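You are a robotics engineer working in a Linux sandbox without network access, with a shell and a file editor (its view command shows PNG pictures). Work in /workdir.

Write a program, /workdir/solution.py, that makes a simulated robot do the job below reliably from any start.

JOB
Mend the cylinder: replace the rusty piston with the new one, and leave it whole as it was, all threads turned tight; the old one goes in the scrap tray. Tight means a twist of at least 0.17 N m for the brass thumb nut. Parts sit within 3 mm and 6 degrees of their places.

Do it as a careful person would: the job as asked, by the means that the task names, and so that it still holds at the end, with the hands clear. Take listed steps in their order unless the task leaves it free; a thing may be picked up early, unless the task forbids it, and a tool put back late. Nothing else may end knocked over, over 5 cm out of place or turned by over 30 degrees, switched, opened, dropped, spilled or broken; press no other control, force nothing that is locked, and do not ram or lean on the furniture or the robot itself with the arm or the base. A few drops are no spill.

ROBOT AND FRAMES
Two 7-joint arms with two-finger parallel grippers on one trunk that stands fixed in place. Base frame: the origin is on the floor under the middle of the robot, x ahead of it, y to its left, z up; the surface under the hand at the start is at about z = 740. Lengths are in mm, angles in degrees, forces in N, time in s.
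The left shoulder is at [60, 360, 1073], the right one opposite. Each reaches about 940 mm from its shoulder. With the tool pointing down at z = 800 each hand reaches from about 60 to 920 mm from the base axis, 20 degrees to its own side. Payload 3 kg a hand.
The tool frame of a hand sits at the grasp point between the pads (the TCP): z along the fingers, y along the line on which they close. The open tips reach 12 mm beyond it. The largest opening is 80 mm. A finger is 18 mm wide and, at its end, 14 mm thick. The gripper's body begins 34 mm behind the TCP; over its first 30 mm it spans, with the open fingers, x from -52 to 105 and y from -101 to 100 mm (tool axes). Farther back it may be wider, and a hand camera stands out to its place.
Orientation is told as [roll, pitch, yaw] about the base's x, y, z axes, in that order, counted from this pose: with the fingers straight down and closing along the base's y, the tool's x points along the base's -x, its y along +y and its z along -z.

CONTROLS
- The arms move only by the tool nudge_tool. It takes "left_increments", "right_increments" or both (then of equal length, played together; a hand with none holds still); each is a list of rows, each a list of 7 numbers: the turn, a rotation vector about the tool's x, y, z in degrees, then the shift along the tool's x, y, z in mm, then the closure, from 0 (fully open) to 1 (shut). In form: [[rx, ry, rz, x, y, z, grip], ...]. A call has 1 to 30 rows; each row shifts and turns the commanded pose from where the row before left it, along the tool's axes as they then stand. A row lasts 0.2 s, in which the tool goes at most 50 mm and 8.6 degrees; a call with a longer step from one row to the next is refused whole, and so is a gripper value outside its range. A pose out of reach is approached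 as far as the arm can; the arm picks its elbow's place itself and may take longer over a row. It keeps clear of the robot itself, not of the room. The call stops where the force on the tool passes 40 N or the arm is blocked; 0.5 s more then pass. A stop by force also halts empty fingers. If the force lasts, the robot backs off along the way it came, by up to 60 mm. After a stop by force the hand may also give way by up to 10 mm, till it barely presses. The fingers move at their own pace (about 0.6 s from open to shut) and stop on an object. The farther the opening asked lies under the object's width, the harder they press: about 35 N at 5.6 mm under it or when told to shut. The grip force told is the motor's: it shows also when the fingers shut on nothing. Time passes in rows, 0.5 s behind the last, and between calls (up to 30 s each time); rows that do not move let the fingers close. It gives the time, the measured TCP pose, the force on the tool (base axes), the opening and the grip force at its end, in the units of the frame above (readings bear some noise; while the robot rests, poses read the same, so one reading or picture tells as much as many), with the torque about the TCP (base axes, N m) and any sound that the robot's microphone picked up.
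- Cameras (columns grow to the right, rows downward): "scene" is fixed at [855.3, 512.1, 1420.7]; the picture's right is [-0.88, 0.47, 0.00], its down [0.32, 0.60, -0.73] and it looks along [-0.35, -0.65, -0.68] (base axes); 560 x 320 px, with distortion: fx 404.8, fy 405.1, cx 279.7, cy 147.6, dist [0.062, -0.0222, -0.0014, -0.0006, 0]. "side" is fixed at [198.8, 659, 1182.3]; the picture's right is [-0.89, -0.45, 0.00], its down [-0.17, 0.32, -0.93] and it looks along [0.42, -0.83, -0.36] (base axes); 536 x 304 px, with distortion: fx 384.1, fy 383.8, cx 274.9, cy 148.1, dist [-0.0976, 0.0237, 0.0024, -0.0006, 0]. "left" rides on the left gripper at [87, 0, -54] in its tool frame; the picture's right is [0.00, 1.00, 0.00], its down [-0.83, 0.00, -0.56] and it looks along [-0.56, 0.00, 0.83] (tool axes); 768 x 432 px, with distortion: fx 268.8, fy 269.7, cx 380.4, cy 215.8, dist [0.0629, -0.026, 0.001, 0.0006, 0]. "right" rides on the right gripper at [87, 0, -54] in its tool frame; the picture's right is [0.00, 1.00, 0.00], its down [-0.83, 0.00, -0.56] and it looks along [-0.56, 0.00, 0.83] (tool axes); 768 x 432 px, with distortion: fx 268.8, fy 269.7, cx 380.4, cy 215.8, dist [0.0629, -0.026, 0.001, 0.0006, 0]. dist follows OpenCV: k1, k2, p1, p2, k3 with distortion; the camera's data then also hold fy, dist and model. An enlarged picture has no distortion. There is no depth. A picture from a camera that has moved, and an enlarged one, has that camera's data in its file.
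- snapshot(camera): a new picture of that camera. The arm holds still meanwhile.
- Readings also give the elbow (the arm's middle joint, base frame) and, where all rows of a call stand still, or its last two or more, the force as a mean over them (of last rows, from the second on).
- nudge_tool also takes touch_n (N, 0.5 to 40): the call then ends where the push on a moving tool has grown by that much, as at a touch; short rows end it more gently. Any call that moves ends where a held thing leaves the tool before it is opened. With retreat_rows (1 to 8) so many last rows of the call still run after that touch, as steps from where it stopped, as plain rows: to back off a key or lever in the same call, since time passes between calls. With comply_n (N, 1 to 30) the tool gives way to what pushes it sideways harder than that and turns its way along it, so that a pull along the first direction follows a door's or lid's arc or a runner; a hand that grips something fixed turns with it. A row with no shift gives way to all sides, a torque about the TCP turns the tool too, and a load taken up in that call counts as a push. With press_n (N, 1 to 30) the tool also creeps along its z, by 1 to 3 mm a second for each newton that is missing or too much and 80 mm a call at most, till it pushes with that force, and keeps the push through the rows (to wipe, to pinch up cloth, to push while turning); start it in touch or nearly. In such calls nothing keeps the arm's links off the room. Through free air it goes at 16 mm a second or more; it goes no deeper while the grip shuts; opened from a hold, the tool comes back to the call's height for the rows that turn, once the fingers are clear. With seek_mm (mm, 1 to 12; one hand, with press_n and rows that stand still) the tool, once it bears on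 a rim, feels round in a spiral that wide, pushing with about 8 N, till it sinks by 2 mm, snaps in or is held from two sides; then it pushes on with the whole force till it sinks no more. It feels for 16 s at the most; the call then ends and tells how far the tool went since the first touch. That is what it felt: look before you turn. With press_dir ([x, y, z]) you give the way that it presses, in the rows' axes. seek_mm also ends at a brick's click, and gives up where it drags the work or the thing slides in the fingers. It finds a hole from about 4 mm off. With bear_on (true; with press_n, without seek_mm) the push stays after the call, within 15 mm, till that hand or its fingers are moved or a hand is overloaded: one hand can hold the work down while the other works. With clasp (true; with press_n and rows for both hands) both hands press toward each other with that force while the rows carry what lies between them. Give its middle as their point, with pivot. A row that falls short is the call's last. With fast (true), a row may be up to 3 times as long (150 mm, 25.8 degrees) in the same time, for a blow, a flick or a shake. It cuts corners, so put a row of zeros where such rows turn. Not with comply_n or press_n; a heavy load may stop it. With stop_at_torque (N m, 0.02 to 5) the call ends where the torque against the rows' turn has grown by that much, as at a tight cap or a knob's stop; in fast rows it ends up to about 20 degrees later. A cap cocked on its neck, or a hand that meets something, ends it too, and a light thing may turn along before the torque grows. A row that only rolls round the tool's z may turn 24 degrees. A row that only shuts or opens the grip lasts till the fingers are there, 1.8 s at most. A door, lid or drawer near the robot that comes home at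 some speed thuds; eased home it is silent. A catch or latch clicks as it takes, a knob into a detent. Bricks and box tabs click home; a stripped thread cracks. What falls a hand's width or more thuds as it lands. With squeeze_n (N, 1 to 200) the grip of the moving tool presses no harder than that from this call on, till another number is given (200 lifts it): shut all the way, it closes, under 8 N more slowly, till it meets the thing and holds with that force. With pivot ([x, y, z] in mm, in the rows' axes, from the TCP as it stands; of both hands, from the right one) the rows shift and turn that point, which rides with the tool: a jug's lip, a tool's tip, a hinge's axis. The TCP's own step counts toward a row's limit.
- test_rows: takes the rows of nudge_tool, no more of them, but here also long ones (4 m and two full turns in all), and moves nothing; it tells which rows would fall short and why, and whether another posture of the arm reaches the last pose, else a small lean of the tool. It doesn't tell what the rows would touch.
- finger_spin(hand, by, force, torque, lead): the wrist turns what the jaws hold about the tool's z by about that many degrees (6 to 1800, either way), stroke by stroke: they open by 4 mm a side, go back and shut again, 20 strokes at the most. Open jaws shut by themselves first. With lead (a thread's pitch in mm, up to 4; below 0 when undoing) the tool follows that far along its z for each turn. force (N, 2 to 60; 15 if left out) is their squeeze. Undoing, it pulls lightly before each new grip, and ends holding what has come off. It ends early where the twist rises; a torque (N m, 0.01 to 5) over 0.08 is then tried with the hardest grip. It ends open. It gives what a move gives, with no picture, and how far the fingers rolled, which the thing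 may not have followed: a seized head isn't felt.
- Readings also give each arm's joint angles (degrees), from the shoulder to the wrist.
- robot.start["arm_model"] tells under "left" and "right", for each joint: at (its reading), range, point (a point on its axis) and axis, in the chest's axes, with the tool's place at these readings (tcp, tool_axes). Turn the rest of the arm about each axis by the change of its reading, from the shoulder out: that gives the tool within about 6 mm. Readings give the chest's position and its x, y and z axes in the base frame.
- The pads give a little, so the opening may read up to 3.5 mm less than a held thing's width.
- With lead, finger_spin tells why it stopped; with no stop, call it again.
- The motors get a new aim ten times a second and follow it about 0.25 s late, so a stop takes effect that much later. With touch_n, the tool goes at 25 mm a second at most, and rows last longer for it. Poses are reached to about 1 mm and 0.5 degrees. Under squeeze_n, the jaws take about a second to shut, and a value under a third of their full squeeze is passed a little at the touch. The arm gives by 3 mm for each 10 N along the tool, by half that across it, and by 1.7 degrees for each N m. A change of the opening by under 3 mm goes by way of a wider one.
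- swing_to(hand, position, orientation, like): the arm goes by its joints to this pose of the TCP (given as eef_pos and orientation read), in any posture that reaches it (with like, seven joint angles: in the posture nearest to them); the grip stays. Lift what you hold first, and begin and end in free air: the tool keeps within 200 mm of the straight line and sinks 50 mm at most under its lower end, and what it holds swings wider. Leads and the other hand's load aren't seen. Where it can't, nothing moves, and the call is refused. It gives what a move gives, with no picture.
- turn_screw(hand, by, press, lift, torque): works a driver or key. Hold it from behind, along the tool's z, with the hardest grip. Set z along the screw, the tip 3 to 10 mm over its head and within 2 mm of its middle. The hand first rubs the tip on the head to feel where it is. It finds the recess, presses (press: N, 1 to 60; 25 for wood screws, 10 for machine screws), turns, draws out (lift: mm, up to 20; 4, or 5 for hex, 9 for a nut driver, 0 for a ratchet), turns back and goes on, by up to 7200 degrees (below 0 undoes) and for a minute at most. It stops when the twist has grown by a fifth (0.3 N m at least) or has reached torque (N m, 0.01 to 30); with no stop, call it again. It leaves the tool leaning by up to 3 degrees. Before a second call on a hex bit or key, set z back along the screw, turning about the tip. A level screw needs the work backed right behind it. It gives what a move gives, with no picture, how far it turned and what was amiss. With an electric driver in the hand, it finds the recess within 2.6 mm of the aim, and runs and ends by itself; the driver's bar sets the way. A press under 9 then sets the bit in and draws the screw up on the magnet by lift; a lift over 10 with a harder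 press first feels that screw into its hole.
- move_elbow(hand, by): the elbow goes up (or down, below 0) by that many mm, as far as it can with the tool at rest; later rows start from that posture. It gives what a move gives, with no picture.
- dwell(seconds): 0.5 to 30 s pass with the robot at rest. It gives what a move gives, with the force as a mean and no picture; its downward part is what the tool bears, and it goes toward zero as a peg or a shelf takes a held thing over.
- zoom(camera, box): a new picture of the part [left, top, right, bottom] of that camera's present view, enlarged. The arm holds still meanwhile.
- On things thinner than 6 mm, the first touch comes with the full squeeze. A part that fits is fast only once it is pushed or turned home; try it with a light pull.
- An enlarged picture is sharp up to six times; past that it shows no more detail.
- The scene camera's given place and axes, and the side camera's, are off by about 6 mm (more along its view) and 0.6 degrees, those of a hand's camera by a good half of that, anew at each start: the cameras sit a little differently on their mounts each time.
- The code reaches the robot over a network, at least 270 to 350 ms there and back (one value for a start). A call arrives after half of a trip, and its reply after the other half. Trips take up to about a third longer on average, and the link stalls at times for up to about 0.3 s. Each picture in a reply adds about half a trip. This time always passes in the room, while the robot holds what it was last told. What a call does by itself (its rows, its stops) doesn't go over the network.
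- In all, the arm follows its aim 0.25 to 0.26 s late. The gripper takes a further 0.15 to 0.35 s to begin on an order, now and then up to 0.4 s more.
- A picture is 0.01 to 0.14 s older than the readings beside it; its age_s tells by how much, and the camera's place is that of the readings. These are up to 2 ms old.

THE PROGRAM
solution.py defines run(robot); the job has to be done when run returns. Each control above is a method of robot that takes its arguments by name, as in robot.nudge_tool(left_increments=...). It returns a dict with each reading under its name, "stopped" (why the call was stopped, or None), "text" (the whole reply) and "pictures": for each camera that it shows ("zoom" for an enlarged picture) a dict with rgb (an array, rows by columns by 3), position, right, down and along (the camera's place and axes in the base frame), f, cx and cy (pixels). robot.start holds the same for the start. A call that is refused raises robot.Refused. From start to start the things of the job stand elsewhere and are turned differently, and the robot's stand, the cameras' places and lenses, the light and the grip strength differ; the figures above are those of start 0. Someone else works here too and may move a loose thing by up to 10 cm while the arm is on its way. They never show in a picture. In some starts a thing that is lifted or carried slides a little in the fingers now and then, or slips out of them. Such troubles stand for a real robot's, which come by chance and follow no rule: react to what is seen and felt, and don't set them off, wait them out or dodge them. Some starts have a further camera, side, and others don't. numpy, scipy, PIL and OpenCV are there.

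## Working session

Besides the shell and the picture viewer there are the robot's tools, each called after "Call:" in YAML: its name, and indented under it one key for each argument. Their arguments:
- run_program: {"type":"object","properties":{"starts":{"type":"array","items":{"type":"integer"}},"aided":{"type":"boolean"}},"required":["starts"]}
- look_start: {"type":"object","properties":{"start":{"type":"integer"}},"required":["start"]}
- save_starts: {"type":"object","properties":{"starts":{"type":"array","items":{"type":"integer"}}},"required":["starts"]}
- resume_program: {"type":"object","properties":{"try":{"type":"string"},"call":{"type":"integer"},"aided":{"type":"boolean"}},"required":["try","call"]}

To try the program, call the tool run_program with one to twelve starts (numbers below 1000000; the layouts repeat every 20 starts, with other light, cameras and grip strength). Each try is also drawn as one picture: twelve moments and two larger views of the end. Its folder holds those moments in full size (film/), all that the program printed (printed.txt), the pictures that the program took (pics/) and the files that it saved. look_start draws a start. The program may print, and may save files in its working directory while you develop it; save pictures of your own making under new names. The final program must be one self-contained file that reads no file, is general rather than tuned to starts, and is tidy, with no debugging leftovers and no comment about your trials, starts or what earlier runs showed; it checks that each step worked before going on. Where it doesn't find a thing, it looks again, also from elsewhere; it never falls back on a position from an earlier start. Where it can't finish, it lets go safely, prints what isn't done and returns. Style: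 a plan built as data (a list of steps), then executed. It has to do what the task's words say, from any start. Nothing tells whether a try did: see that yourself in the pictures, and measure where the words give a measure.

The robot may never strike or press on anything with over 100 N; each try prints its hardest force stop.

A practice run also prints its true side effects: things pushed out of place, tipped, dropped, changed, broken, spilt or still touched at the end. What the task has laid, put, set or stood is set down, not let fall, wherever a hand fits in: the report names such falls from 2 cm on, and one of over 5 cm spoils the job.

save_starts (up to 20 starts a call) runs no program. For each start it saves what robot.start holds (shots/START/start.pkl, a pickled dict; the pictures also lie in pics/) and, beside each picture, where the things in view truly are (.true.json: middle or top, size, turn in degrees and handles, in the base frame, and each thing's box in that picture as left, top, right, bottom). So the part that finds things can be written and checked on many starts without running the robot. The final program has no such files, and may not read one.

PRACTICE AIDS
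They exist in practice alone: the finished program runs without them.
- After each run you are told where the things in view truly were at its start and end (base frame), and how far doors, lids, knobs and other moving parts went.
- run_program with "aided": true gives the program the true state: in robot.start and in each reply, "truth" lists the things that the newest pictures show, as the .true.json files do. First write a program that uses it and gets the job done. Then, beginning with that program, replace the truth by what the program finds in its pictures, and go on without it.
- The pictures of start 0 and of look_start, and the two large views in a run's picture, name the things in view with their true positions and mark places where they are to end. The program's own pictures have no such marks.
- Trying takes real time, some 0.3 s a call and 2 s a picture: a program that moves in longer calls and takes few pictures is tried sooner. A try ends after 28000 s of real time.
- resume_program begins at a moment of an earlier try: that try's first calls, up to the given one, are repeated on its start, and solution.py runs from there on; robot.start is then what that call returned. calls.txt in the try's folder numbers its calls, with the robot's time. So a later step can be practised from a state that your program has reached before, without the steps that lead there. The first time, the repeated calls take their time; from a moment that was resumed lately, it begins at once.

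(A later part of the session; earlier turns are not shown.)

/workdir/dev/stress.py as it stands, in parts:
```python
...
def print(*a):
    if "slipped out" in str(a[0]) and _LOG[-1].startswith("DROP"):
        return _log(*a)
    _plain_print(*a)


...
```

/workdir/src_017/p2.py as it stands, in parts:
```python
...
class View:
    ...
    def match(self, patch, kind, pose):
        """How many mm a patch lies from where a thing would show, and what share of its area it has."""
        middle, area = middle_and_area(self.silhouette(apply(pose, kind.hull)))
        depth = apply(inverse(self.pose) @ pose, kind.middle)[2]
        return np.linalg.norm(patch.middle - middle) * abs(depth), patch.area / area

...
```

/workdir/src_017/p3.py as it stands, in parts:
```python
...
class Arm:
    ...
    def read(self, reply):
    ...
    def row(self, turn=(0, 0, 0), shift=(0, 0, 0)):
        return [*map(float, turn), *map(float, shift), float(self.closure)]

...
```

Call:
run_program:
  starts: [100,101,102,103,104,105,106,107,109,113,115,119]
  aided: true

```text
start 100: the program ran to its end; ended at 1211 s after 550 calls; force stops 0; side effects: none; picture: runs/017_start100/film.png
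truly, at the start (base frame, mm): demonstration cylinder middle [517.0, 32.0, 805.0], turned -100.0 degrees; new piston middle [601.0, 180.0, 799.0], turned 34.0 degrees; cylinder cover middle [517.0, 32.0, 841.0], turned -100.0 degrees; brass thumb nut middle [525.0, 75.0, 855.0], turned -100.0 degrees; brass thumb nut middle [510.0, -12.0, 855.0], turned -100.0 degrees; rusty piston middle [517.0, 32.0, 833.0], turned -100.0 degrees; scrap tray top [628.0, -216.0, 756.0], turned 93.0 degrees; scrap tray middle [628.0, -216.0, 767.0], turned -87.0 degrees; cylinder service board middle [555.0, 30.0, 746.0], turned -87.0 degrees; cylinder leaflet middle [861.0, 11.0, 873.0], turned -91.0 degrees
truly, at the end (base frame, mm): demonstration cylinder middle [517.0, 32.0, 805.0], turned -100.0 degrees; new piston middle [517.0, 32.0, 833.0], turned 39.0 degrees; cylinder cover middle [517.0, 32.0, 841.0], turned 80.0 degrees; brass thumb nut middle [525.0, 75.0, 855.0], turned 92.0 degrees; brass thumb nut middle [509.0, -12.0, 855.0], turned 20.0 degrees; rusty piston middle [626.0, -215.0, 803.0], turned -102.0 degrees; scrap tray top [628.0, -216.0, 756.0], turned 93.0 degrees; yellow light sensor middle [494.0, 718.0, 749.0], turned -15.0 degrees
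DROP first nut at [-172.  -49.   47.]
DROP second nut at [116. -12.  92.]
DROP cover at [ 93.  -1. 140.]
FOUND #145 cover at [148. -58.  15.] tilt 171/180 off 2.7
FOUND #157 cover at [148. -58.  15.] tilt 171/180 off 4.0
DROP rusty piston at [146.  96.  70.]
FOUND #216 rusty piston at [108.  68.  47.] tilt 0/0 off 4.5
Setback while trying to put the rusty piston in the tray: the rusty piston is not as it was last seen.
FOUND #232 rusty piston at [108.  68.  47.] tilt 0/0 off 4.4
Setback while trying to put the rusty piston in the tray: the rusty piston is not as it was last seen.
FOUND #247 rusty piston at [108.  68.  47.] tilt 0/0 off 5.2
DROP new piston at [-107.   38.  125.]
DROP first nut at [-99. -20. 103.]
DROP second nut at [134. -19.  70.]
Setback while trying to screw on the second nut: the second nut slipped out of the fingers.
FINISHED at call 550

start 101: the program ran to its end; ended at 1258 s after 538 calls; force stops 0; side effects: none; picture: runs/017_start101/film.png
truly, at the start (base frame, mm): demonstration cylinder middle [665.0, 9.0, 805.0], turned -65.0 degrees; new piston middle [844.0, 146.0, 799.0], turned -16.0 degrees; cylinder cover middle [665.0, 9.0, 841.0], turned -65.0 degrees; brass thumb nut middle [646.0, 49.0, 855.0], turned -65.0 degrees; brass thumb nut middle [683.0, -30.0, 855.0], turned -65.0 degrees; rusty piston middle [665.0, 9.0, 833.0], turned -65.0 degrees; scrap tray top [757.0, -243.0, 756.0], turned 89.0 degrees; scrap tray middle [757.0, -243.0, 767.0], turned -91.0 degrees; cylinder service board middle [701.0, 8.0, 746.0], turned -91.0 degrees
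truly, at the end (base frame, mm): demonstration cylinder middle [665.0, 9.0, 805.0], turned -65.0 degrees; new piston middle [664.0, 9.0, 833.0], turned -20.0 degrees; cylinder cover middle [696.0, 121.0, 773.0], turned -38.0 degrees; brass thumb nut middle [600.0, 190.0, 759.0], turned 33.0 degrees; brass thumb nut middle [580.0, -150.0, 759.0], turned -102.0 degrees; rusty piston middle [755.0, -246.0, 803.0], turned -94.0 degrees; scrap tray top [757.0, -243.0, 756.0], turned 89.0 degrees
DROP first nut at [-84.  90.  68.]
FOUND #82 first nut at [-100.  110.    7.] tilt 180/180 off 0.5
Setback while trying to take off the first nut: the first nut slipped out of the fingers.
FOUND #103 first nut at [-98. 111.   7.] tilt 180/180 off 0.6
Setback while trying to take off the first nut: the first nut is not as it was last seen.
FOUND #120 first nut at [-142.  178.    7.] tilt 180/180 off 0.7
Setback while trying to take off the first nut: the first nut slipped out of the fingers.
FOUND #143 first nut at [-213.  207.    7.] tilt 180/180 off 0.8
FOUND #155 first nut at [-213.  207.    7.] tilt 180/180 off 0.6
DROP cover at [ 86. -75.  97.]
FOUND #258 cover at [ 51. -95.  19.] tilt 10/13 off 1.9
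DROP rusty piston at [-76.  11. 149.]
FOUND #308 rusty piston at [-16.   5. 127.] tilt 0/0 off 3.5
FOUND #321 rusty piston at [-16.   5. 127.] tilt 0/8 off 7.1
Setback while trying to put the rusty piston in the tray: the rusty piston is not as it was last seen.
FOUND #335 rusty piston at [-16.   5. 127.] tilt 0/0 off 2.0
DROP new piston at [  35. -165.   52.]
DROP cover at [ 44. -38. 150.]
FOUND #430 cover at [ 88. -76.  21.] tilt 31/146 off 19.7
Setback while trying to fit the cover: the fingers missed the cover.
FOUND #451 cover at [ 88. -76.  21.] tilt 31/34 off 1.0
Setback while trying to fit the cover: no hand can get at the cover.
FOUND #463 cover at [ 88. -76.  21.] tilt 31/146 off 19.6
Setback while trying to fit the cover: the fingers missed the cover.
FOUND #484 cover at [ 88. -76.  21.] tilt 31/146 off 20.0
Setback while trying to fit the cover: the fingers missed the cover.
FOUND #505 cover at [ 88. -76.  21.] tilt 31/34 off 0.9
Setback while trying to fit the cover: no hand can get at the cover.
FOUND #517 cover at [ 88. -76.  21.] tilt 31/33 off 0.8
Setback while trying to fit the cover: no hand can get at the cover.
FOUND #529 cover at [ 88. -76.  21.] tilt 31/146 off 19.2
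Setback while trying to fit the cover: the fingers missed the cover.
Not done from fit the cover

start 102: the program ran to its end; ended at 693 s after 314 calls; force stops 0; side effects: none; picture: runs/017_start102/film.png
truly, at the start (base frame, mm): demonstration cylinder middle [650.0, 0.0, 805.0], turned -123.0 degrees; new piston middle [678.0, 280.0, 799.0], turned -33.0 degrees; cylinder cover middle [650.0, 0.0, 841.0], turned -123.0 degrees; brass thumb nut middle [674.0, 37.0, 855.0], turned -123.0 degrees; brass thumb nut middle [626.0, -37.0, 855.0], turned -123.0 degrees; rusty piston middle [650.0, 0.0, 833.0], turned -123.0 degrees; scrap tray top [713.0, -235.0, 756.0], turned 91.0 degrees; scrap tray middle [713.0, -235.0, 767.0], turned -89.0 degrees; cylinder service board middle [649.0, 14.0, 746.0], turned -89.0 degrees
truly, at the end (base frame, mm): demonstration cylinder middle [650.0, 0.0, 805.0], turned -123.0 degrees; new piston middle [678.0, 280.0, 799.0], turned -33.0 degrees; cylinder cover middle [707.0, -56.0, 768.0], turned -125.0 degrees; brass thumb nut middle [561.0, 150.0, 759.0], turned 4.0 degrees; brass thumb nut middle [586.0, -89.0, 759.0], turned 4.0 degrees; rusty piston middle [650.0, 0.0, 833.0], turned -123.0 degrees; scrap tray top [713.0, -235.0, 756.0], turned 91.0 degrees
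DROP first nut at [-64. -49. 115.]
FOUND #80 first nut at [-44.   0. 109.] tilt 0/0 off 1.7
DROP second nut at [149.  -7.  48.]
DROP cover at [ 76.   5. 141.]
FOUND #169 cover at [16. 79. 16.] tilt 159/180 off 4.7
FOUND #181 cover at [16. 79. 16.] tilt 159/180 off 3.7
Setback while trying to take off the cover: no hand can get at the cover.
FOUND #191 cover at [16. 79. 16.] tilt 159/180 off 3.7
FOUND #203 cover at [16. 79. 16.] tilt 159/180 off 3.7
Setback while trying to take off the cover: no hand can get at the cover.
FOUND #213 cover at [16. 79. 16.] tilt 159/180 off 4.7
FOUND #225 cover at [16. 79. 16.] tilt 159/180 off 4.7
Setback while trying to take off the cover: no hand can get at the cover.
FOUND #235 cover at [16. 79. 16.] tilt 159/180 off 4.7
FOUND #247 cover at [16. 79. 16.] tilt 159/180 off 4.7
Setback while trying to take off the cover: no hand can get at the cover.
FOUND #257 cover at [16. 79. 16.] tilt 159/180 off 4.7
FOUND #269 cover at [16. 79. 16.] tilt 159/180 off 4.7
Setback while trying to take off the cover: no hand can get at the cover.
FOUND #279 cover at [16. 79. 16.] tilt 159/180 off 4.7
FOUND #291 cover at [16. 79. 16.] tilt 159/180 off 4.7
Setback while trying to take off the cover: no hand can get at the cover.
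FOUND #301 cover at [16. 79. 16.] tilt 159/180 off 4.7
FOUND #313 cover at [16. 79. 16.] tilt 159/180 off 3.7
Setback while trying to take off the cover: no hand can get at the cover.
Not done from take off the cover

start 103: the program ran to its end; ended at 1325 s after 586 calls; force stops 1, the hardest at 40 N; side effects: none; picture: runs/017_start103/film.png
truly, at the start (base frame, mm): demonstration cylinder middle [488.0, 65.0, 805.0], turned -89.0 degrees; new piston middle [607.0, 26.0, 799.0], turned 174.0 degrees; cylinder cover middle [488.0, 65.0, 841.0], turned -89.0 degrees; brass thumb nut middle [487.0, 109.0, 855.0], turned -89.0 degrees; brass thumb nut middle [488.0, 21.0, 855.0], turned -89.0 degrees; rusty piston middle [488.0, 65.0, 833.0], turned -89.0 degrees; scrap tray top [565.0, -270.0, 756.0], turned 91.0 degrees; scrap tray middle [565.0, -270.0, 767.0], turned -89.0 degrees; cylinder leaflet middle [817.0, 206.0, 873.0], turned -90.0 degrees; cylinder service board middle [499.0, -22.0, 746.0], turned -89.0 degrees
truly, at the end (base frame, mm): demonstration cylinder middle [487.0, 65.0, 805.0], turned -89.0 degrees; new piston middle [487.0, 65.0, 833.0], turned -116.0 degrees; cylinder cover middle [487.0, 65.0, 841.0], turned -90.0 degrees; brass thumb nut middle [486.0, 109.0, 856.0], turned 166.0 degrees; brass thumb nut middle [488.0, 21.0, 855.0], turned -38.0 degrees; rusty piston middle [564.0, -271.0, 803.0], turned -131.0 degrees; scrap tray top [565.0, -270.0, 756.0], turned 91.0 degrees
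DROP first nut at [-85. -15. 115.]
DROP second nut at [169.  23.  68.]
DROP rusty piston at [-75. -16. 147.]
FOUND #165 rusty piston at [-27.  -9. 127.] tilt 8/15 off 4.4
Setback while trying to put the rusty piston in the tray: the rusty piston is not as it was last seen.
FOUND #180 rusty piston at [-27.  -9. 127.] tilt 8/7 off 2.1
DROP new piston at [ -0.   2. 144.]
FOUND #229 new piston at [  -2. -139.   13.] tilt 103/104 off 1.3
DROP cover at [  1.   2. 146.]
FOUND #322 cover at [ 0. -0. 89.] tilt 0/0 off 0.7
DROP first nut at [-72.  -1. 124.]
DROP second nut at [ 45.   1. 145.]
FOUND #455 second nut at [ 44.  -1. 109.] tilt 0/0 off 1.2
FINISHED at call 586

start 104: the program ran to its end; ended at 1056 s after 441 calls; force stops 0; side effects: none; picture: runs/017_start104/film.png
truly, at the start (base frame, mm): demonstration cylinder middle [495.0, -128.0, 805.0], turned -100.0 degrees; new piston middle [625.0, -88.0, 799.0], turned -173.0 degrees; cylinder cover middle [495.0, -128.0, 841.0], turned -100.0 degrees; brass thumb nut middle [503.0, -85.0, 855.0], turned -100.0 degrees; brass thumb nut middle [487.0, -171.0, 855.0], turned -100.0 degrees; rusty piston middle [495.0, -128.0, 833.0], turned -100.0 degrees; scrap tray top [547.0, -334.0, 756.0], turned 90.0 degrees; scrap tray middle [547.0, -334.0, 767.0], turned -90.0 degrees; cylinder service board middle [486.0, -84.0, 746.0], turned -90.0 degrees; cylinder leaflet middle [824.0, -83.0, 873.0], turned -75.0 degrees
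truly, at the end (base frame, mm): demonstration cylinder middle [496.0, -128.0, 805.0], turned -100.0 degrees; new piston middle [625.0, -88.0, 799.0], turned -173.0 degrees; cylinder cover middle [508.0, -55.0, 810.0], turned -100.0 degrees; brass thumb nut middle [511.0, -7.0, 759.0], turned 45.0 degrees; brass thumb nut middle [440.0, -213.0, 759.0], turned 20.0 degrees; rusty piston middle [496.0, -128.0, 833.0], turned -100.0 degrees; scrap tray top [547.0, -334.0, 756.0], turned 90.0 degrees; yellow light sensor middle [444.0, 668.0, 749.0], turned -15.0 degrees; scrap tray middle [547.0, -334.0, 767.0], turned -90.0 degrees
DROP first nut at [-160.   -6.   46.]
DROP second nut at [131. -66.  66.]
DROP cover at [-129.    4.  119.]
FOUND #147 cover at [-74.  -1.  58.] tilt 70/113 off 74.2
Setback while trying to take off the cover: no hand can get at the cover.
FOUND #165 cover at [-74.  -1.  58.] tilt 70/109 off 20.0
Setback while trying to take off the cover: the fingers missed the cover.
FOUND #191 cover at [-74.  -1.  58.] tilt 70/109 off 20.0
Setback while trying to take off the cover: the fingers missed the cover.
FOUND #218 cover at [-74.  -1.  58.] tilt 70/109 off 20.4
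Setback while trying to take off the cover: the cover is not as it was last seen.
NOT FOUND cover ([508.0, -55.0, 810.0], 70, -100.0)
Setback while trying to take off the cover: the cover is nowhere to be seen.
NOT FOUND cover ([508.0, -55.0, 810.0], 70, -100.0)
Setback while trying to take off the cover: the cover is nowhere to be seen.
NOT FOUND cover ([508.0, -55.0, 810.0], 70, -100.0)
Setback while trying to take off the cover: the cover is nowhere to be seen.
Not done from take off the cover

start 105: the program ran to its end; ended at 1279 s after 559 calls; force stops 1, the hardest at 44 N; side effects: none; picture: runs/017_start105/film.png
truly, at the start (base frame, mm): demonstration cylinder middle [545.0, 12.0, 805.0], turned -59.0 degrees; new piston middle [702.0, -30.0, 799.0], turned 45.0 degrees; cylinder cover middle [545.0, 12.0, 841.0], turned -59.0 degrees; brass thumb nut middle [522.0, 50.0, 855.0], turned -59.0 degrees; brass thumb nut middle [567.0, -26.0, 855.0], turned -59.0 degrees; rusty piston middle [545.0, 12.0, 833.0], turned -59.0 degrees; scrap tray top [622.0, -273.0, 756.0], turned 91.0 degrees; scrap tray middle [622.0, -273.0, 767.0], turned -89.0 degrees; cylinder service board middle [556.0, -24.0, 746.0], turned -89.0 degrees; cylinder leaflet middle [886.0, -31.0, 873.0], turned -88.0 degrees
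truly, at the end (base frame, mm): demonstration cylinder middle [545.0, 12.0, 805.0], turned -59.0 degrees; new piston middle [545.0, 12.0, 833.0], turned -77.0 degrees; cylinder cover middle [545.0, 12.0, 841.0], turned -59.0 degrees; brass thumb nut middle [500.0, 124.0, 759.0], turned 77.0 degrees; brass thumb nut middle [532.0, -56.0, 775.0], turned 140.0 degrees; rusty piston middle [623.0, -281.0, 769.0], turned 22.0 degrees; scrap tray top [622.0, -273.0, 756.0], turned 91.0 degrees; yellow light sensor middle [494.0, 669.0, 749.0], turned -15.0 degrees
DROP first nut at [-91.   3. 114.]
Setback while trying to take off the first nut: the first nut is not as it was last seen.
Setback while trying to take off the first nut: the first nut is not as it was last seen.
DROP second nut at [169. -30.  68.]
DROP cover at [ 35. -12. 146.]
FOUND #202 cover at [ 0.  1. 89.] tilt 0/26 off 5.0
Setback while trying to take off the cover: the fingers missed the cover.
FOUND #222 cover at [ 0.  1. 89.] tilt 0/0 off 1.7
DROP rusty piston at [-95.  26. 125.]
FOUND #263 rusty piston at [-55.  84.  22.] tilt 113/114 off 1.2
FOUND #288 rusty piston at [-292.   82.   17.] tilt 101/100 off 1.2
DROP new piston at [-26. -25. 146.]
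FOUND #313 new piston at [ -60. -132.   13.] tilt 103/103 off 1.1
DROP cover at [ 38. -40. 146.]
FOUND #405 cover at [  61. -132.   13.] tilt 180/180 off 3.0
Setback while trying to fit the cover: the cover slipped out of the fingers.
DROP first nut at [-43.  -0. 146.]
FOUND #486 first nut at [-52.  46.  23.] tilt 180/180 off 0.6
Setback while trying to screw on the first nut: no hand can get at the first nut.
FOUND #498 first nut at [-52.  46.  23.] tilt 180/180 off 0.6
Setback while trying to screw on the first nut: no hand can get at the first nut.
FOUND #510 first nut at [-52.  46.  23.] tilt 180/180 off 0.7
Setback while trying to screw on the first nut: no hand can get at the first nut.
FOUND #522 first nut at [-52.  46.  23.] tilt 180/180 off 0.6
Setback while trying to screw on the first nut: no hand can get at the first nut.
FOUND #534 first nut at [-52.  46.  23.] tilt 180/180 off 0.6
Setback while trying to screw on the first nut: no hand can get at the first nut.
FOUND #546 first nut at [-52.  46.  23.] tilt 180/180 off 0.6
Setback while trying to screw on the first nut: no hand can get at the first nut.
FOUND #558 first nut at [-52.  46.  23.] tilt 180/180 off 0.7
Setback while trying to screw on the first nut: no hand can get at the first nut.
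Not done from screw on the first nut

start 106: the program ran to its end; ended at 1025 s after 443 calls; force stops 0; side effects: none; picture: runs/017_start106/film.png
truly, at the start (base frame, mm): demonstration cylinder middle [541.0, 241.0, 805.0], turned -99.0 degrees; new piston middle [598.0, 386.0, 799.0], turned -10.0 degrees; cylinder cover middle [541.0, 241.0, 841.0], turned -99.0 degrees; brass thumb nut middle [548.0, 284.0, 855.0], turned -99.0 degrees; brass thumb nut middle [534.0, 197.0, 855.0], turned -99.0 degrees; rusty piston middle [541.0, 241.0, 833.0], turned -99.0 degrees; scrap tray top [565.0, -82.0, 756.0], turned 92.0 degrees; scrap tray middle [565.0, -82.0, 767.0], turned -88.0 degrees; cylinder service board middle [495.0, 165.0, 746.0], turned -88.0 degrees
truly, at the end (base frame, mm): demonstration cylinder middle [541.0, 240.0, 805.0], turned -99.0 degrees; new piston middle [598.0, 387.0, 799.0], turned -10.0 degrees; cylinder cover middle [419.0, 29.0, 765.0], turned -105.0 degrees; brass thumb nut middle [601.0, 66.0, 759.0], turned 52.0 degrees; brass thumb nut middle [500.0, 70.0, 759.0], turned 5.0 degrees; rusty piston middle [541.0, 241.0, 833.0], turned -100.0 degrees; scrap tray top [565.0, -82.0, 756.0], turned 92.0 degrees
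DROP first nut at [ 23.  28. 147.]
FOUND #80 first nut at [-18.  11. 104.] tilt 7/0 off 2.1
DROP second nut at [ 81.   1. 124.]
FOUND #139 second nut at [ 44.   0. 109.] tilt 0/0 off 1.4
DROP rusty piston at [ 17.   5. 147.]
NOT FOUND rusty piston ([541.0, 241.0, 833.0], 0, -100.0)
Setback while trying to put the rusty piston in the tray: the rusty piston is nowhere to be seen.
FOUND #256 rusty piston at [ 0.  0. 81.] tilt 0/127 off 38.2
FOUND #268 rusty piston at [ 0.  0. 81.] tilt 0/48 off 37.9
Setback while trying to put the rusty piston in the tray: the rusty piston is not as it was last seen.
FOUND #281 rusty piston at [ 0.  0. 81.] tilt 0/47 off 38.3
FOUND #293 rusty piston at [ 0.  0. 81.] tilt 0/47 off 37.5
Setback while trying to put the rusty piston in the tray: the rusty piston is not as it was last seen.
NOT FOUND rusty piston ([541.0, 241.0, 833.0], 0, -100.0)
Setback while trying to put the rusty piston in the tray: the rusty piston is nowhere to be seen.
FOUND #344 rusty piston at [ 0.  0. 81.] tilt 0/48 off 37.9
FOUND #356 rusty piston at [ 0.  0. 81.] tilt 0/47 off 38.2
Setback while trying to put the rusty piston in the tray: the rusty piston is not as it was last seen.
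NOT FOUND rusty piston ([541.0, 241.0, 833.0], 0, -100.0)
Setback while trying to put the rusty piston in the tray: the rusty piston is nowhere to be seen.
NOT FOUND rusty piston ([541.0, 241.0, 833.0], 0, -100.0)
Setback while trying to put the rusty piston in the tray: the rusty piston is nowhere to be seen.
Not done from put the rusty piston in the tray

start 107: the program ran to its end; ended at 1165 s after 516 calls; force stops 0; side effects: none; picture: runs/017_start107/film.png
truly, at the start (base frame, mm): demonstration cylinder middle [549.0, 111.0, 805.0], turned -137.0 degrees; new piston middle [742.0, 181.0, 799.0], turned -107.0 degrees; cylinder cover middle [549.0, 111.0, 841.0], turned -137.0 degrees; brass thumb nut middle [582.0, 141.0, 855.0], turned -137.0 degrees; brass thumb nut middle [517.0, 81.0, 855.0], turned -137.0 degrees; rusty piston middle [549.0, 111.0, 833.0], turned -137.0 degrees; scrap tray top [649.0, -158.0, 756.0], turned 91.0 degrees; scrap tray middle [649.0, -158.0, 767.0], turned -89.0 degrees; cylinder service board middle [586.0, 91.0, 746.0], turned -89.0 degrees; cylinder leaflet middle [934.0, 98.0, 873.0], turned -94.0 degrees
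truly, at the end (base frame, mm): demonstration cylinder middle [548.0, 111.0, 805.0], turned -136.0 degrees; new piston middle [548.0, 112.0, 833.0], turned -116.0 degrees; cylinder cover middle [548.0, 112.0, 841.0], turned -136.0 degrees; brass thumb nut middle [580.0, 142.0, 855.0], turned 36.0 degrees; brass thumb nut middle [517.0, 81.0, 855.0], turned 142.0 degrees; rusty piston middle [645.0, -163.0, 769.0], turned 165.0 degrees; scrap tray top [649.0, -158.0, 756.0], turned 91.0 degrees
DROP first nut at [-34.  91.  89.]
FOUND #83 first nut at [-40.  51.  23.] tilt 180/180 off 0.6
FOUND #99 first nut at [-40.  51.  23.] tilt 180/180 off 0.6
DROP second nut at [ 81.  43. 114.]
FOUND #176 second nut at [ 44.   1. 109.] tilt 0/0 off 1.5
DROP cover at [-15. -33. 146.]
FOUND #221 cover at [ 1. -0. 89.] tilt 0/0 off 0.9
DROP rusty piston at [ 23.  52. 124.]
FOUND #262 rusty piston at [32. 21. 88.] tilt 84/86 off 1.5
FOUND #287 rusty piston at [119. 266.  17.] tilt 101/100 off 1.6
DROP new piston at [-70.  30. 147.]
DROP second nut at [ 77.  19. 125.]
FINISHED at call 516

start 109: the program ran to its end; ended at 1135 s after 491 calls; force stops 0; side effects: none; picture: runs/017_start109/film.png
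truly, at the start (base frame, mm): demonstration cylinder middle [461.0, -138.0, 805.0], turned -85.0 degrees; new piston middle [602.0, 4.0, 799.0], turned -50.0 degrees; cylinder cover middle [461.0, -138.0, 841.0], turned -85.0 degrees; brass thumb nut middle [457.0, -94.0, 855.0], turned -85.0 degrees; brass thumb nut middle [465.0, -182.0, 855.0], turned -85.0 degrees; rusty piston middle [461.0, -138.0, 833.0], turned -85.0 degrees; scrap tray top [558.0, -344.0, 756.0], turned 92.0 degrees; cylinder leaflet middle [843.0, -48.0, 873.0], turned -86.0 degrees; scrap tray middle [558.0, -344.0, 767.0], turned -88.0 degrees; cylinder service board middle [490.0, -96.0, 746.0], turned -88.0 degrees
truly, at the end (base frame, mm): demonstration cylinder middle [461.0, -138.0, 805.0], turned -85.0 degrees; new piston middle [461.0, -138.0, 833.0], turned -44.0 degrees; cylinder cover middle [461.0, -138.0, 841.0], turned -85.0 degrees; brass thumb nut middle [457.0, -94.0, 855.0], turned 152.0 degrees; brass thumb nut middle [465.0, -182.0, 855.0], turned 49.0 degrees; rusty piston middle [559.0, -351.0, 769.0], turned 153.0 degrees; scrap tray top [558.0, -344.0, 756.0], turned 92.0 degrees; scrap tray middle [558.0, -344.0, 767.0], turned -88.0 degrees
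DROP first nut at [187. -14.  32.]
DROP second nut at [ 93.  21. 113.]
FOUND #119 second nut at [ 44.   0. 109.] tilt 0/0 off 1.1
DROP rusty piston at [-123.  -43.  103.]
FOUND #177 rusty piston at [-135.  -30.   40.] tilt 60/59 off 0.7
FOUND #202 rusty piston at [-221.  -78.   17.] tilt 101/103 off 0.6
DROP cover at [ 73. -29. 139.]
FOUND #246 cover at [119. -45.  19.] tilt 10/12 off 0.4
DROP first nut at [ -4.  -2. 146.]
DROP second nut at [ 76.  12. 125.]
FINISHED at call 491

start 113: the program ran to its end; ended at 1211 s after 543 calls; force stops 0; side effects: none; picture: runs/017_start113/film.png
truly, at the start (base frame, mm): demonstration cylinder middle [552.0, 22.0, 805.0], turned -90.0 degrees; new piston middle [656.0, -114.0, 799.0], turned 105.0 degrees; cylinder cover middle [552.0, 22.0, 841.0], turned -90.0 degrees; brass thumb nut middle [552.0, 66.0, 855.0], turned -90.0 degrees; brass thumb nut middle [552.0, -22.0, 855.0], turned -90.0 degrees; rusty piston middle [552.0, 22.0, 833.0], turned -90.0 degrees; scrap tray top [682.0, -292.0, 756.0], turned 54.0 degrees; cylinder service board middle [591.0, -157.0, 746.0], turned -88.0 degrees; scrap tray middle [682.0, -292.0, 767.0], turned -126.0 degrees
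truly, at the end (base frame, mm): demonstration cylinder middle [552.0, 22.0, 805.0], turned -90.0 degrees; new piston middle [552.0, 22.0, 833.0], turned 104.0 degrees; cylinder cover middle [552.0, 22.0, 841.0], turned -89.0 degrees; brass thumb nut middle [552.0, 66.0, 855.0], turned -90.0 degrees; brass thumb nut middle [552.0, -22.0, 855.0], turned -8.0 degrees; rusty piston middle [680.0, -292.0, 803.0], turned -81.0 degrees; scrap tray top [682.0, -292.0, 756.0], turned 54.0 degrees; yellow light sensor middle [544.0, 618.0, 749.0], turned -15.0 degrees
DROP first nut at [-145.  -43.   67.]
DROP second nut at [101.  -4. 115.]
FOUND #124 second nut at [ 44.  -0. 109.] tilt 0/0 off 1.5
DROP cover at [176.  18.  75.]
DROP rusty piston at [192.  79.  69.]
FOUND #217 rusty piston at [157.  64.  47.] tilt 0/0 off 6.0
Setback while trying to put the rusty piston in the tray: the rusty piston is not as it was last seen.
FOUND #233 rusty piston at [157.  64.  47.] tilt 0/0 off 4.8
DROP first nut at [-74. -12. 121.]
FOUND #335 first nut at [-104.  -13.   13.] tilt 90/92 off 0.7
DROP second nut at [ 44.  -0. 146.]
FOUND #424 second nut at [ 30.  -1. 109.] tilt 90/88 off 1.0
FINISHED at call 543

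start 115: the program ran to its end; ended at 1175 s after 498 calls; force stops 0; side effects: none; picture: runs/017_start115/film.png
truly, at the start (base frame, mm): demonstration cylinder middle [528.0, 39.0, 805.0], turned -79.0 degrees; new piston middle [751.0, 164.0, 778.0], turned 22.0 degrees; cylinder cover middle [528.0, 39.0, 841.0], turned -79.0 degrees; brass thumb nut middle [520.0, 82.0, 855.0], turned -79.0 degrees; brass thumb nut middle [537.0, -4.0, 855.0], turned -79.0 degrees; rusty piston middle [528.0, 39.0, 833.0], turned -79.0 degrees; scrap tray top [588.0, -235.0, 756.0], turned 88.0 degrees; scrap tray middle [588.0, -235.0, 767.0], turned -92.0 degrees; cylinder service board middle [535.0, 17.0, 746.0], turned -92.0 degrees; cylinder leaflet middle [872.0, 99.0, 873.0], turned -81.0 degrees
truly, at the end (base frame, mm): demonstration cylinder middle [528.0, 38.0, 805.0], turned -78.0 degrees; new piston middle [751.0, 164.0, 778.0], turned 22.0 degrees; cylinder cover middle [480.0, 230.0, 765.0], turned -75.0 degrees; brass thumb nut middle [559.0, 158.0, 759.0], turned 40.0 degrees; brass thumb nut middle [440.0, -131.0, 759.0], turned 10.0 degrees; rusty piston middle [527.0, 44.0, 836.0], turned -78.0 degrees; scrap tray top [588.0, -235.0, 756.0], turned 88.0 degrees; yellow light sensor middle [494.0, 669.0, 749.0], turned -15.0 degrees
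DROP first nut at [-75.  43. 115.]
FOUND #80 first nut at [-43.   0. 109.] tilt 0/0 off 1.4
DROP second nut at [130. -65.  59.]
DROP cover at [ 36. -16. 146.]
FOUND #164 cover at [ 1. -1. 89.] tilt 0/6 off 1.0
DROP rusty piston at [-19.  -0. 147.]
NOT FOUND rusty piston ([527.0, 44.0, 836.0], 9, -78.0)
Setback while trying to put the rusty piston in the tray: the rusty piston is nowhere to be seen.
NOT FOUND rusty piston ([527.0, 44.0, 836.0], 9, -78.0)
Setback while trying to put the rusty piston in the tray: the rusty piston is nowhere to be seen.
NOT FOUND rusty piston ([527.0, 44.0, 836.0], 9, -78.0)
Setback while trying to put the rusty piston in the tray: the rusty piston is nowhere to be seen.
NOT FOUND rusty piston ([527.0, 44.0, 836.0], 9, -78.0)
Setback while trying to put the rusty piston in the tray: the rusty piston is nowhere to be seen.
FOUND #430 rusty piston at [ 6.  0. 84.] tilt 9/25 off 33.4
Setback while trying to put the rusty piston in the tray: the rusty piston is not as it was last seen.
NOT FOUND rusty piston ([527.0, 44.0, 836.0], 9, -78.0)
Setback while trying to put the rusty piston in the tray: the rusty piston is nowhere to be seen.
FOUND #493 rusty piston at [ 6.  0. 84.] tilt 9/26 off 34.4
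Setback while trying to put the rusty piston in the tray: the rusty piston is not as it was last seen.
Not done from put the rusty piston in the tray

start 119: the program ran to its end; ended at 759 s after 283 calls; force stops 0; side effects: none; picture: runs/017_start119/film.png
truly, at the start (base frame, mm): demonstration cylinder middle [514.0, -139.0, 805.0], turned -112.0 degrees; new piston middle [753.0, -40.0, 778.0], turned -121.0 degrees; cylinder cover middle [514.0, -139.0, 841.0], turned -112.0 degrees; brass thumb nut middle [531.0, -98.0, 855.0], turned -112.0 degrees; brass thumb nut middle [498.0, -179.0, 855.0], turned -112.0 degrees; rusty piston middle [514.0, -139.0, 833.0], turned -112.0 degrees; scrap tray top [603.0, -332.0, 756.0], turned 92.0 degrees; scrap tray middle [603.0, -332.0, 767.0], turned -88.0 degrees; cylinder service board middle [535.0, -84.0, 746.0], turned -88.0 degrees
truly, at the end (base frame, mm): demonstration cylinder middle [514.0, -138.0, 805.0], turned -112.0 degrees; new piston middle [753.0, -40.0, 778.0], turned -121.0 degrees; cylinder cover middle [472.0, -1.0, 771.0], turned -161.0 degrees; brass thumb nut middle [619.0, 10.0, 759.0], turned -123.0 degrees; brass thumb nut middle [461.0, 26.0, 762.0], turned 2.0 degrees; rusty piston middle [514.0, -138.0, 833.0], turned -112.0 degrees; scrap tray top [603.0, -332.0, 756.0], turned 92.0 degrees; yellow light sensor middle [494.0, 619.0, 749.0], turned -15.0 degrees; scrap tray middle [603.0, -332.0, 767.0], turned -88.0 degrees
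DROP first nut at [-121.   -0.   87.]
FOUND #79 first nut at [-110.   -0.    7.] tilt 180/180 off 0.8
DROP second nut at [-87. -82.  89.]
DROP cover at [-152.  -31.   98.]
FOUND #208 cover at [-112.  -90.   19.] tilt 24/154 off 20.1
Setback while trying to take off the cover: no hand can get at the cover.
FOUND #220 cover at [-112.  -90.   19.] tilt 24/26 off 1.4
Setback while trying to take off the cover: no hand can get at the cover.
FOUND #232 cover at [-112.  -90.   19.] tilt 24/26 off 1.1
Setback while trying to take off the cover: no hand can get at the cover.
FOUND #244 cover at [-112.  -90.   19.] tilt 24/154 off 20.0
Setback while trying to take off the cover: no hand can get at the cover.
FOUND #256 cover at [-112.  -90.   19.] tilt 24/26 off 1.3
Setback while trying to take off the cover: no hand can get at the cover.
FOUND #268 cover at [-112.  -90.   19.] tilt 24/154 off 19.9
Setback while trying to take off the cover: no hand can get at the cover.
FOUND #280 cover at [-112.  -90.   19.] tilt 24/26 off 1.2
Setback while trying to take off the cover: no hand can get at the cover.
Not done from take off the cover
```

```bash
cd /workdir; python3 - <<'EOF'
import glob,re
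for f in sorted(glob.glob('runs/01[2-7]*/log.txt')):
    L=open(f).read().split('\n'); cyl=None
    for i,l in enumerate(L):
        m=re.search(r'cyl \[\s*(\S+)\s+(\S+)',l)
        if m: cyl=(float(m[1]),float(m[2]))
        if 'slipped out' in l and not L[i-1].startswith('DROP'):
            j=max(k for k in range(i) if re.match(r'\s+#\d+ t',L[k])); k0=max(k for k in range(j) if re.match(r'\s+#\d+ t',L[k]))
            g=lambda s: [float(v) for v in re.search(r' p\[(.*?)\]',s)[1].split(',')]
            p,q=g(L[j]),g(L[k0]); row=re.search(r'in row (\d+)',L[j]); 
            print(f[5:17],l.split(': the ')[1][:10],L[j].split()[0],L[j].split()[3],'touch' if 'touch_n' in L[j] else 'glide','row',row and row[1],'from',[round(q[0]-cyl[0]),round(q[1]-cyl[1]),round(q[2])],'to',[round(p[0]-cyl[0]),round(p[1]-cyl[1]),round(p[2])],'dt',round(float(L[j].split()[1][1:])-float(L[k0].split()[1][1:]),1))
EOF
for s in 103 105; do grep -n -B7 -A3 "passed 40\|force on the tool pass\|blocked" runs/017_start$s/log.txt | sed 's/ E\[[^]]*\]//' | cut -c1-330; done
```

```text
012_start25/ first nut  #72 n29 glide row 7 from [23, -38, 883] to [16, -10, 912] dt 3.0
012_start32/ first nut  #71 n15 glide row 15 from [2, -45, 884] to [-101, -148, 824] dt 6.1
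012_start32/ second nut #257 n16 glide row 7 from [-141, -110, 772] to [-141, -110, 913] dt 3.1
012_start35/ new piston #172 n21 glide row 9 from [188, 129, 771] to [187, 129, 985] dt 9.6
012_start39/ first nut  #231 n27 glide row 8 from [67, 169, 773] to [64, 160, 913] dt 3.2
014_start46/ second nut #285 n14 glide row 7 from [-103, 113, 775] to [-101, 111, 913] dt 3.0
014_start46/ second nut #422 n16 glide row 15 from [-142, 109, 776] to [-32, 62, 913] dt 4.6
014_start46/ second nut #508 n20 glide row 7 from [7, 44, 883] to [-36, 51, 913] dt 3.2
014_start52/ first nut  #401 n16 glide row 7 from [-82, -169, 777] to [-82, -171, 918] dt 2.6
015_start68/ rusty pist #176 n18 glide row 18 from [-105, -68, 1011] to [20, -175, 878] dt 5.8
015_start68/ new piston #224 n14 glide row 7 from [-63, 299, 833] to [-62, 291, 971] dt 3.1
015_start71/ first nut  #67 n13 touch row 11 from [-109, -168, 821] to [-108, -167, 787] dt 3.5
015_start71/ second nut #146 n17 glide row 17 from [33, 30, 884] to [-88, 152, 851] dt 4.9
015_start71/ cover slip #170 n11 touch row 11 from [-108, -245, 828] to [-108, -247, 784] dt 4.2
015_start71/ first nut  #251 n20 glide row 7 from [-109, -149, 777] to [-109, -149, 913] dt 2.8
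016_start75/ second nut #273 n11 glide row 9 from [51, 172, 776] to [12, 86, 885] dt 3.3
016_start79/ second nut #104 n10 glide row 9 from [17, 41, 884] to [103, 112, 824] dt 3.3
017_start100 second nut #450 n18 glide row 10 from [-56, -161, 776] to [-39, -118, 855] dt 3.4
017_start101 first nut  #92 n17 glide row 9 from [-57, -139, 776] to [-61, -96, 938] dt 3.6
017_start101 first nut  #132 n24 glide row 21 from [-99, -205, 776] to [-91, -311, 1012] dt 5.9
017_start105 cover slip #427 n19 glide row 19 from [-195, 468, 1098] to [-71, 231, 804] dt 5.5
805-  #484 t1135.0 l n14  p[486.0, 108.3, 867.2] o[0.1, -0.2, 68.4] F[-1.4, -0.3, -0.5] Tz0.02 op32.8 J[-15, 16, 43, 138, -22, 32, 114]
806-  #485 t1139.3 l n14 {'squeeze_n': 25.0, 'stop_at_torque': 0.15} p[486.7, 108.6, 866.6] o[-0.2, 0.0, 139.3] F[1.1, -0.1, 0.0] Tz-0.07 op24.2 J[-48, 54, 78, 133, -68, 59, -146]
807-     turn: 289.1  proud 2.18 twist -0.07 
808-  #486 t1143.7 l n15  p[485.6, 108.2, 867.5] o[0.2, -0.1, 68.7] F[-0.4, 0.1, -0.2] Tz-0.02 op33.2 J[-14, 16, 43, 138, -21, 32, 114]
809-  #487 t1148.0 l n14 {'squeeze_n': 25.0, 'stop_at_torque': 0.15} p[486.1, 108.8, 867.7] o[-0.4, 0.1, 139.6] F[-1.0, 0.7, 2.9] Tz0.04 op24.1 J[-48, 54, 79, 133, -68, 59, -146]
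810-     turn: 289.1  proud 1.37 twist 0.04 
811-  #488 t1152.1 l n15  p[486.8, 108.5, 868.1] o[0.1, -0.3, 68.6] F[-0.3, 0.0, -0.2] Tz-0.01 op32.7 J[-15, 16, 44, 138, -22, 33, 115]
812:  #489 t1153.6 l n14 {'squeeze_n': 25.0, 'stop_at_torque': 0.15} p[486.1, 109.3, 868.1] o[0.2, -0.4, 68.2] F[-0.3, 0.5, -0.9] Tz0.01 op24.2 J[-15, 16, 44, 138, -22, 33, 114] STOP stopped in row 1 (left hand): the force on the tool passed its limit at 40 N (the readings are from after the stop)
813-     turn: 0.4 STOPPED proud 1.37 twist 0.01 
814-  #490 t1155.4 l n1  p[486.1, 109.3, 868.0] o[0.2, -0.4, 68.2] F[0.09, 0.02, 0.06] Tz-0.02 op33.1 J[-15, 16, 44, 138, -22, 33, 114]
815-  #491 t1156.8 l n3  p[485.3, 110.6, 923.0] o[0.2, -0.4, 68.2] F[-0.6, -0.1, -0.5] Tz-0.02 op33.1 J[-20, 6, 50, 138, -8, 39, 105]
345-     pick: cover -> mat: right [526.53  32.   862.08] tyaw 128.2 lean 17.8 hold (27, 0, 13.0) short 8.0 exact False grip turn [  0. -10.   0.] (5.1s)
346-  #205 t498.8 r n1  p[445.4, -62.6, 1010.1] o[0.0, 0.1, 37.5] F[0.26, 0.05, 0.09] Tz-0.01 op68.1 J[-37, -20, 72, 134, 24, 55, -17]
347-  #206 t502.9 r n16  p[526.6, 31.2, 917.1] o[-12.9, -12.7, 129.5] F[-0.2, 0.0, 0.4] Tz0.03 op68.1 J[-103, -23, 141, 120, 48, 37, -125]
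348-  #207 zoom {'camera': 'right', 'box': [281, 0, 535, 328]}
349-     fit_outline: brass n1 [543.05  21.58 832.5 ] yaw 129.32 tilt 25.8 miss 0.42 d [0.54 0.14 0.  ] 
350-  #208 t506.1 r n9 {'touch_n': 6.0} p[527.1, 31.7, 875.4] o[-12.3, -12.6, 129.4] F[-0.7, -0.8, 0.3] Tz-0.01 op68.1 J[-104, -29, 142, 119, 56, 36, -130]
351-  #209 t507.5 r n3 {'touch_n': 6.0} p[526.9, 31.7, 862.0] o[-12.8, -12.8, 130.0] F[0.4, -0.9, 0.4] Tz0.01 op68.1 J[-102, -32, 140, 119, 60, 36, -134]
352:  #210 t509.4 r n1 {'squeeze_n': 200.0} p[522.5, 28.2, 870.9] o[-12.2, -12.5, 129.6] F[-9.17, -6.47, 5.1] Tz0.04 op3.4 J[-101, -30, 139, 120, 58, 37, -132] STOP stopped in row 1 (right hand): the force on the tool passed its limit at 44 N (the readings are from after the stop)
353-Setback while trying to take off the cover: the fingers missed the cover.
354-  #211 t510.4 r n1  p[522.4, 27.9, 871.3] o[-12.3, -12.6, 129.6] F[0.02, 0.03, 0.07] Tz0.0 op12.1 J[-101, -30, 139, 120, 58, 37, -132]
355-  #212 t511.8 r n3  p[522.8, 27.9, 916.1] o[-12.3, -12.5, 129.6] F[0.6, 0.4, -0.2] Tz-0.01 op12.1 J[-97, -25, 134, 121, 52, 39, -127]
```

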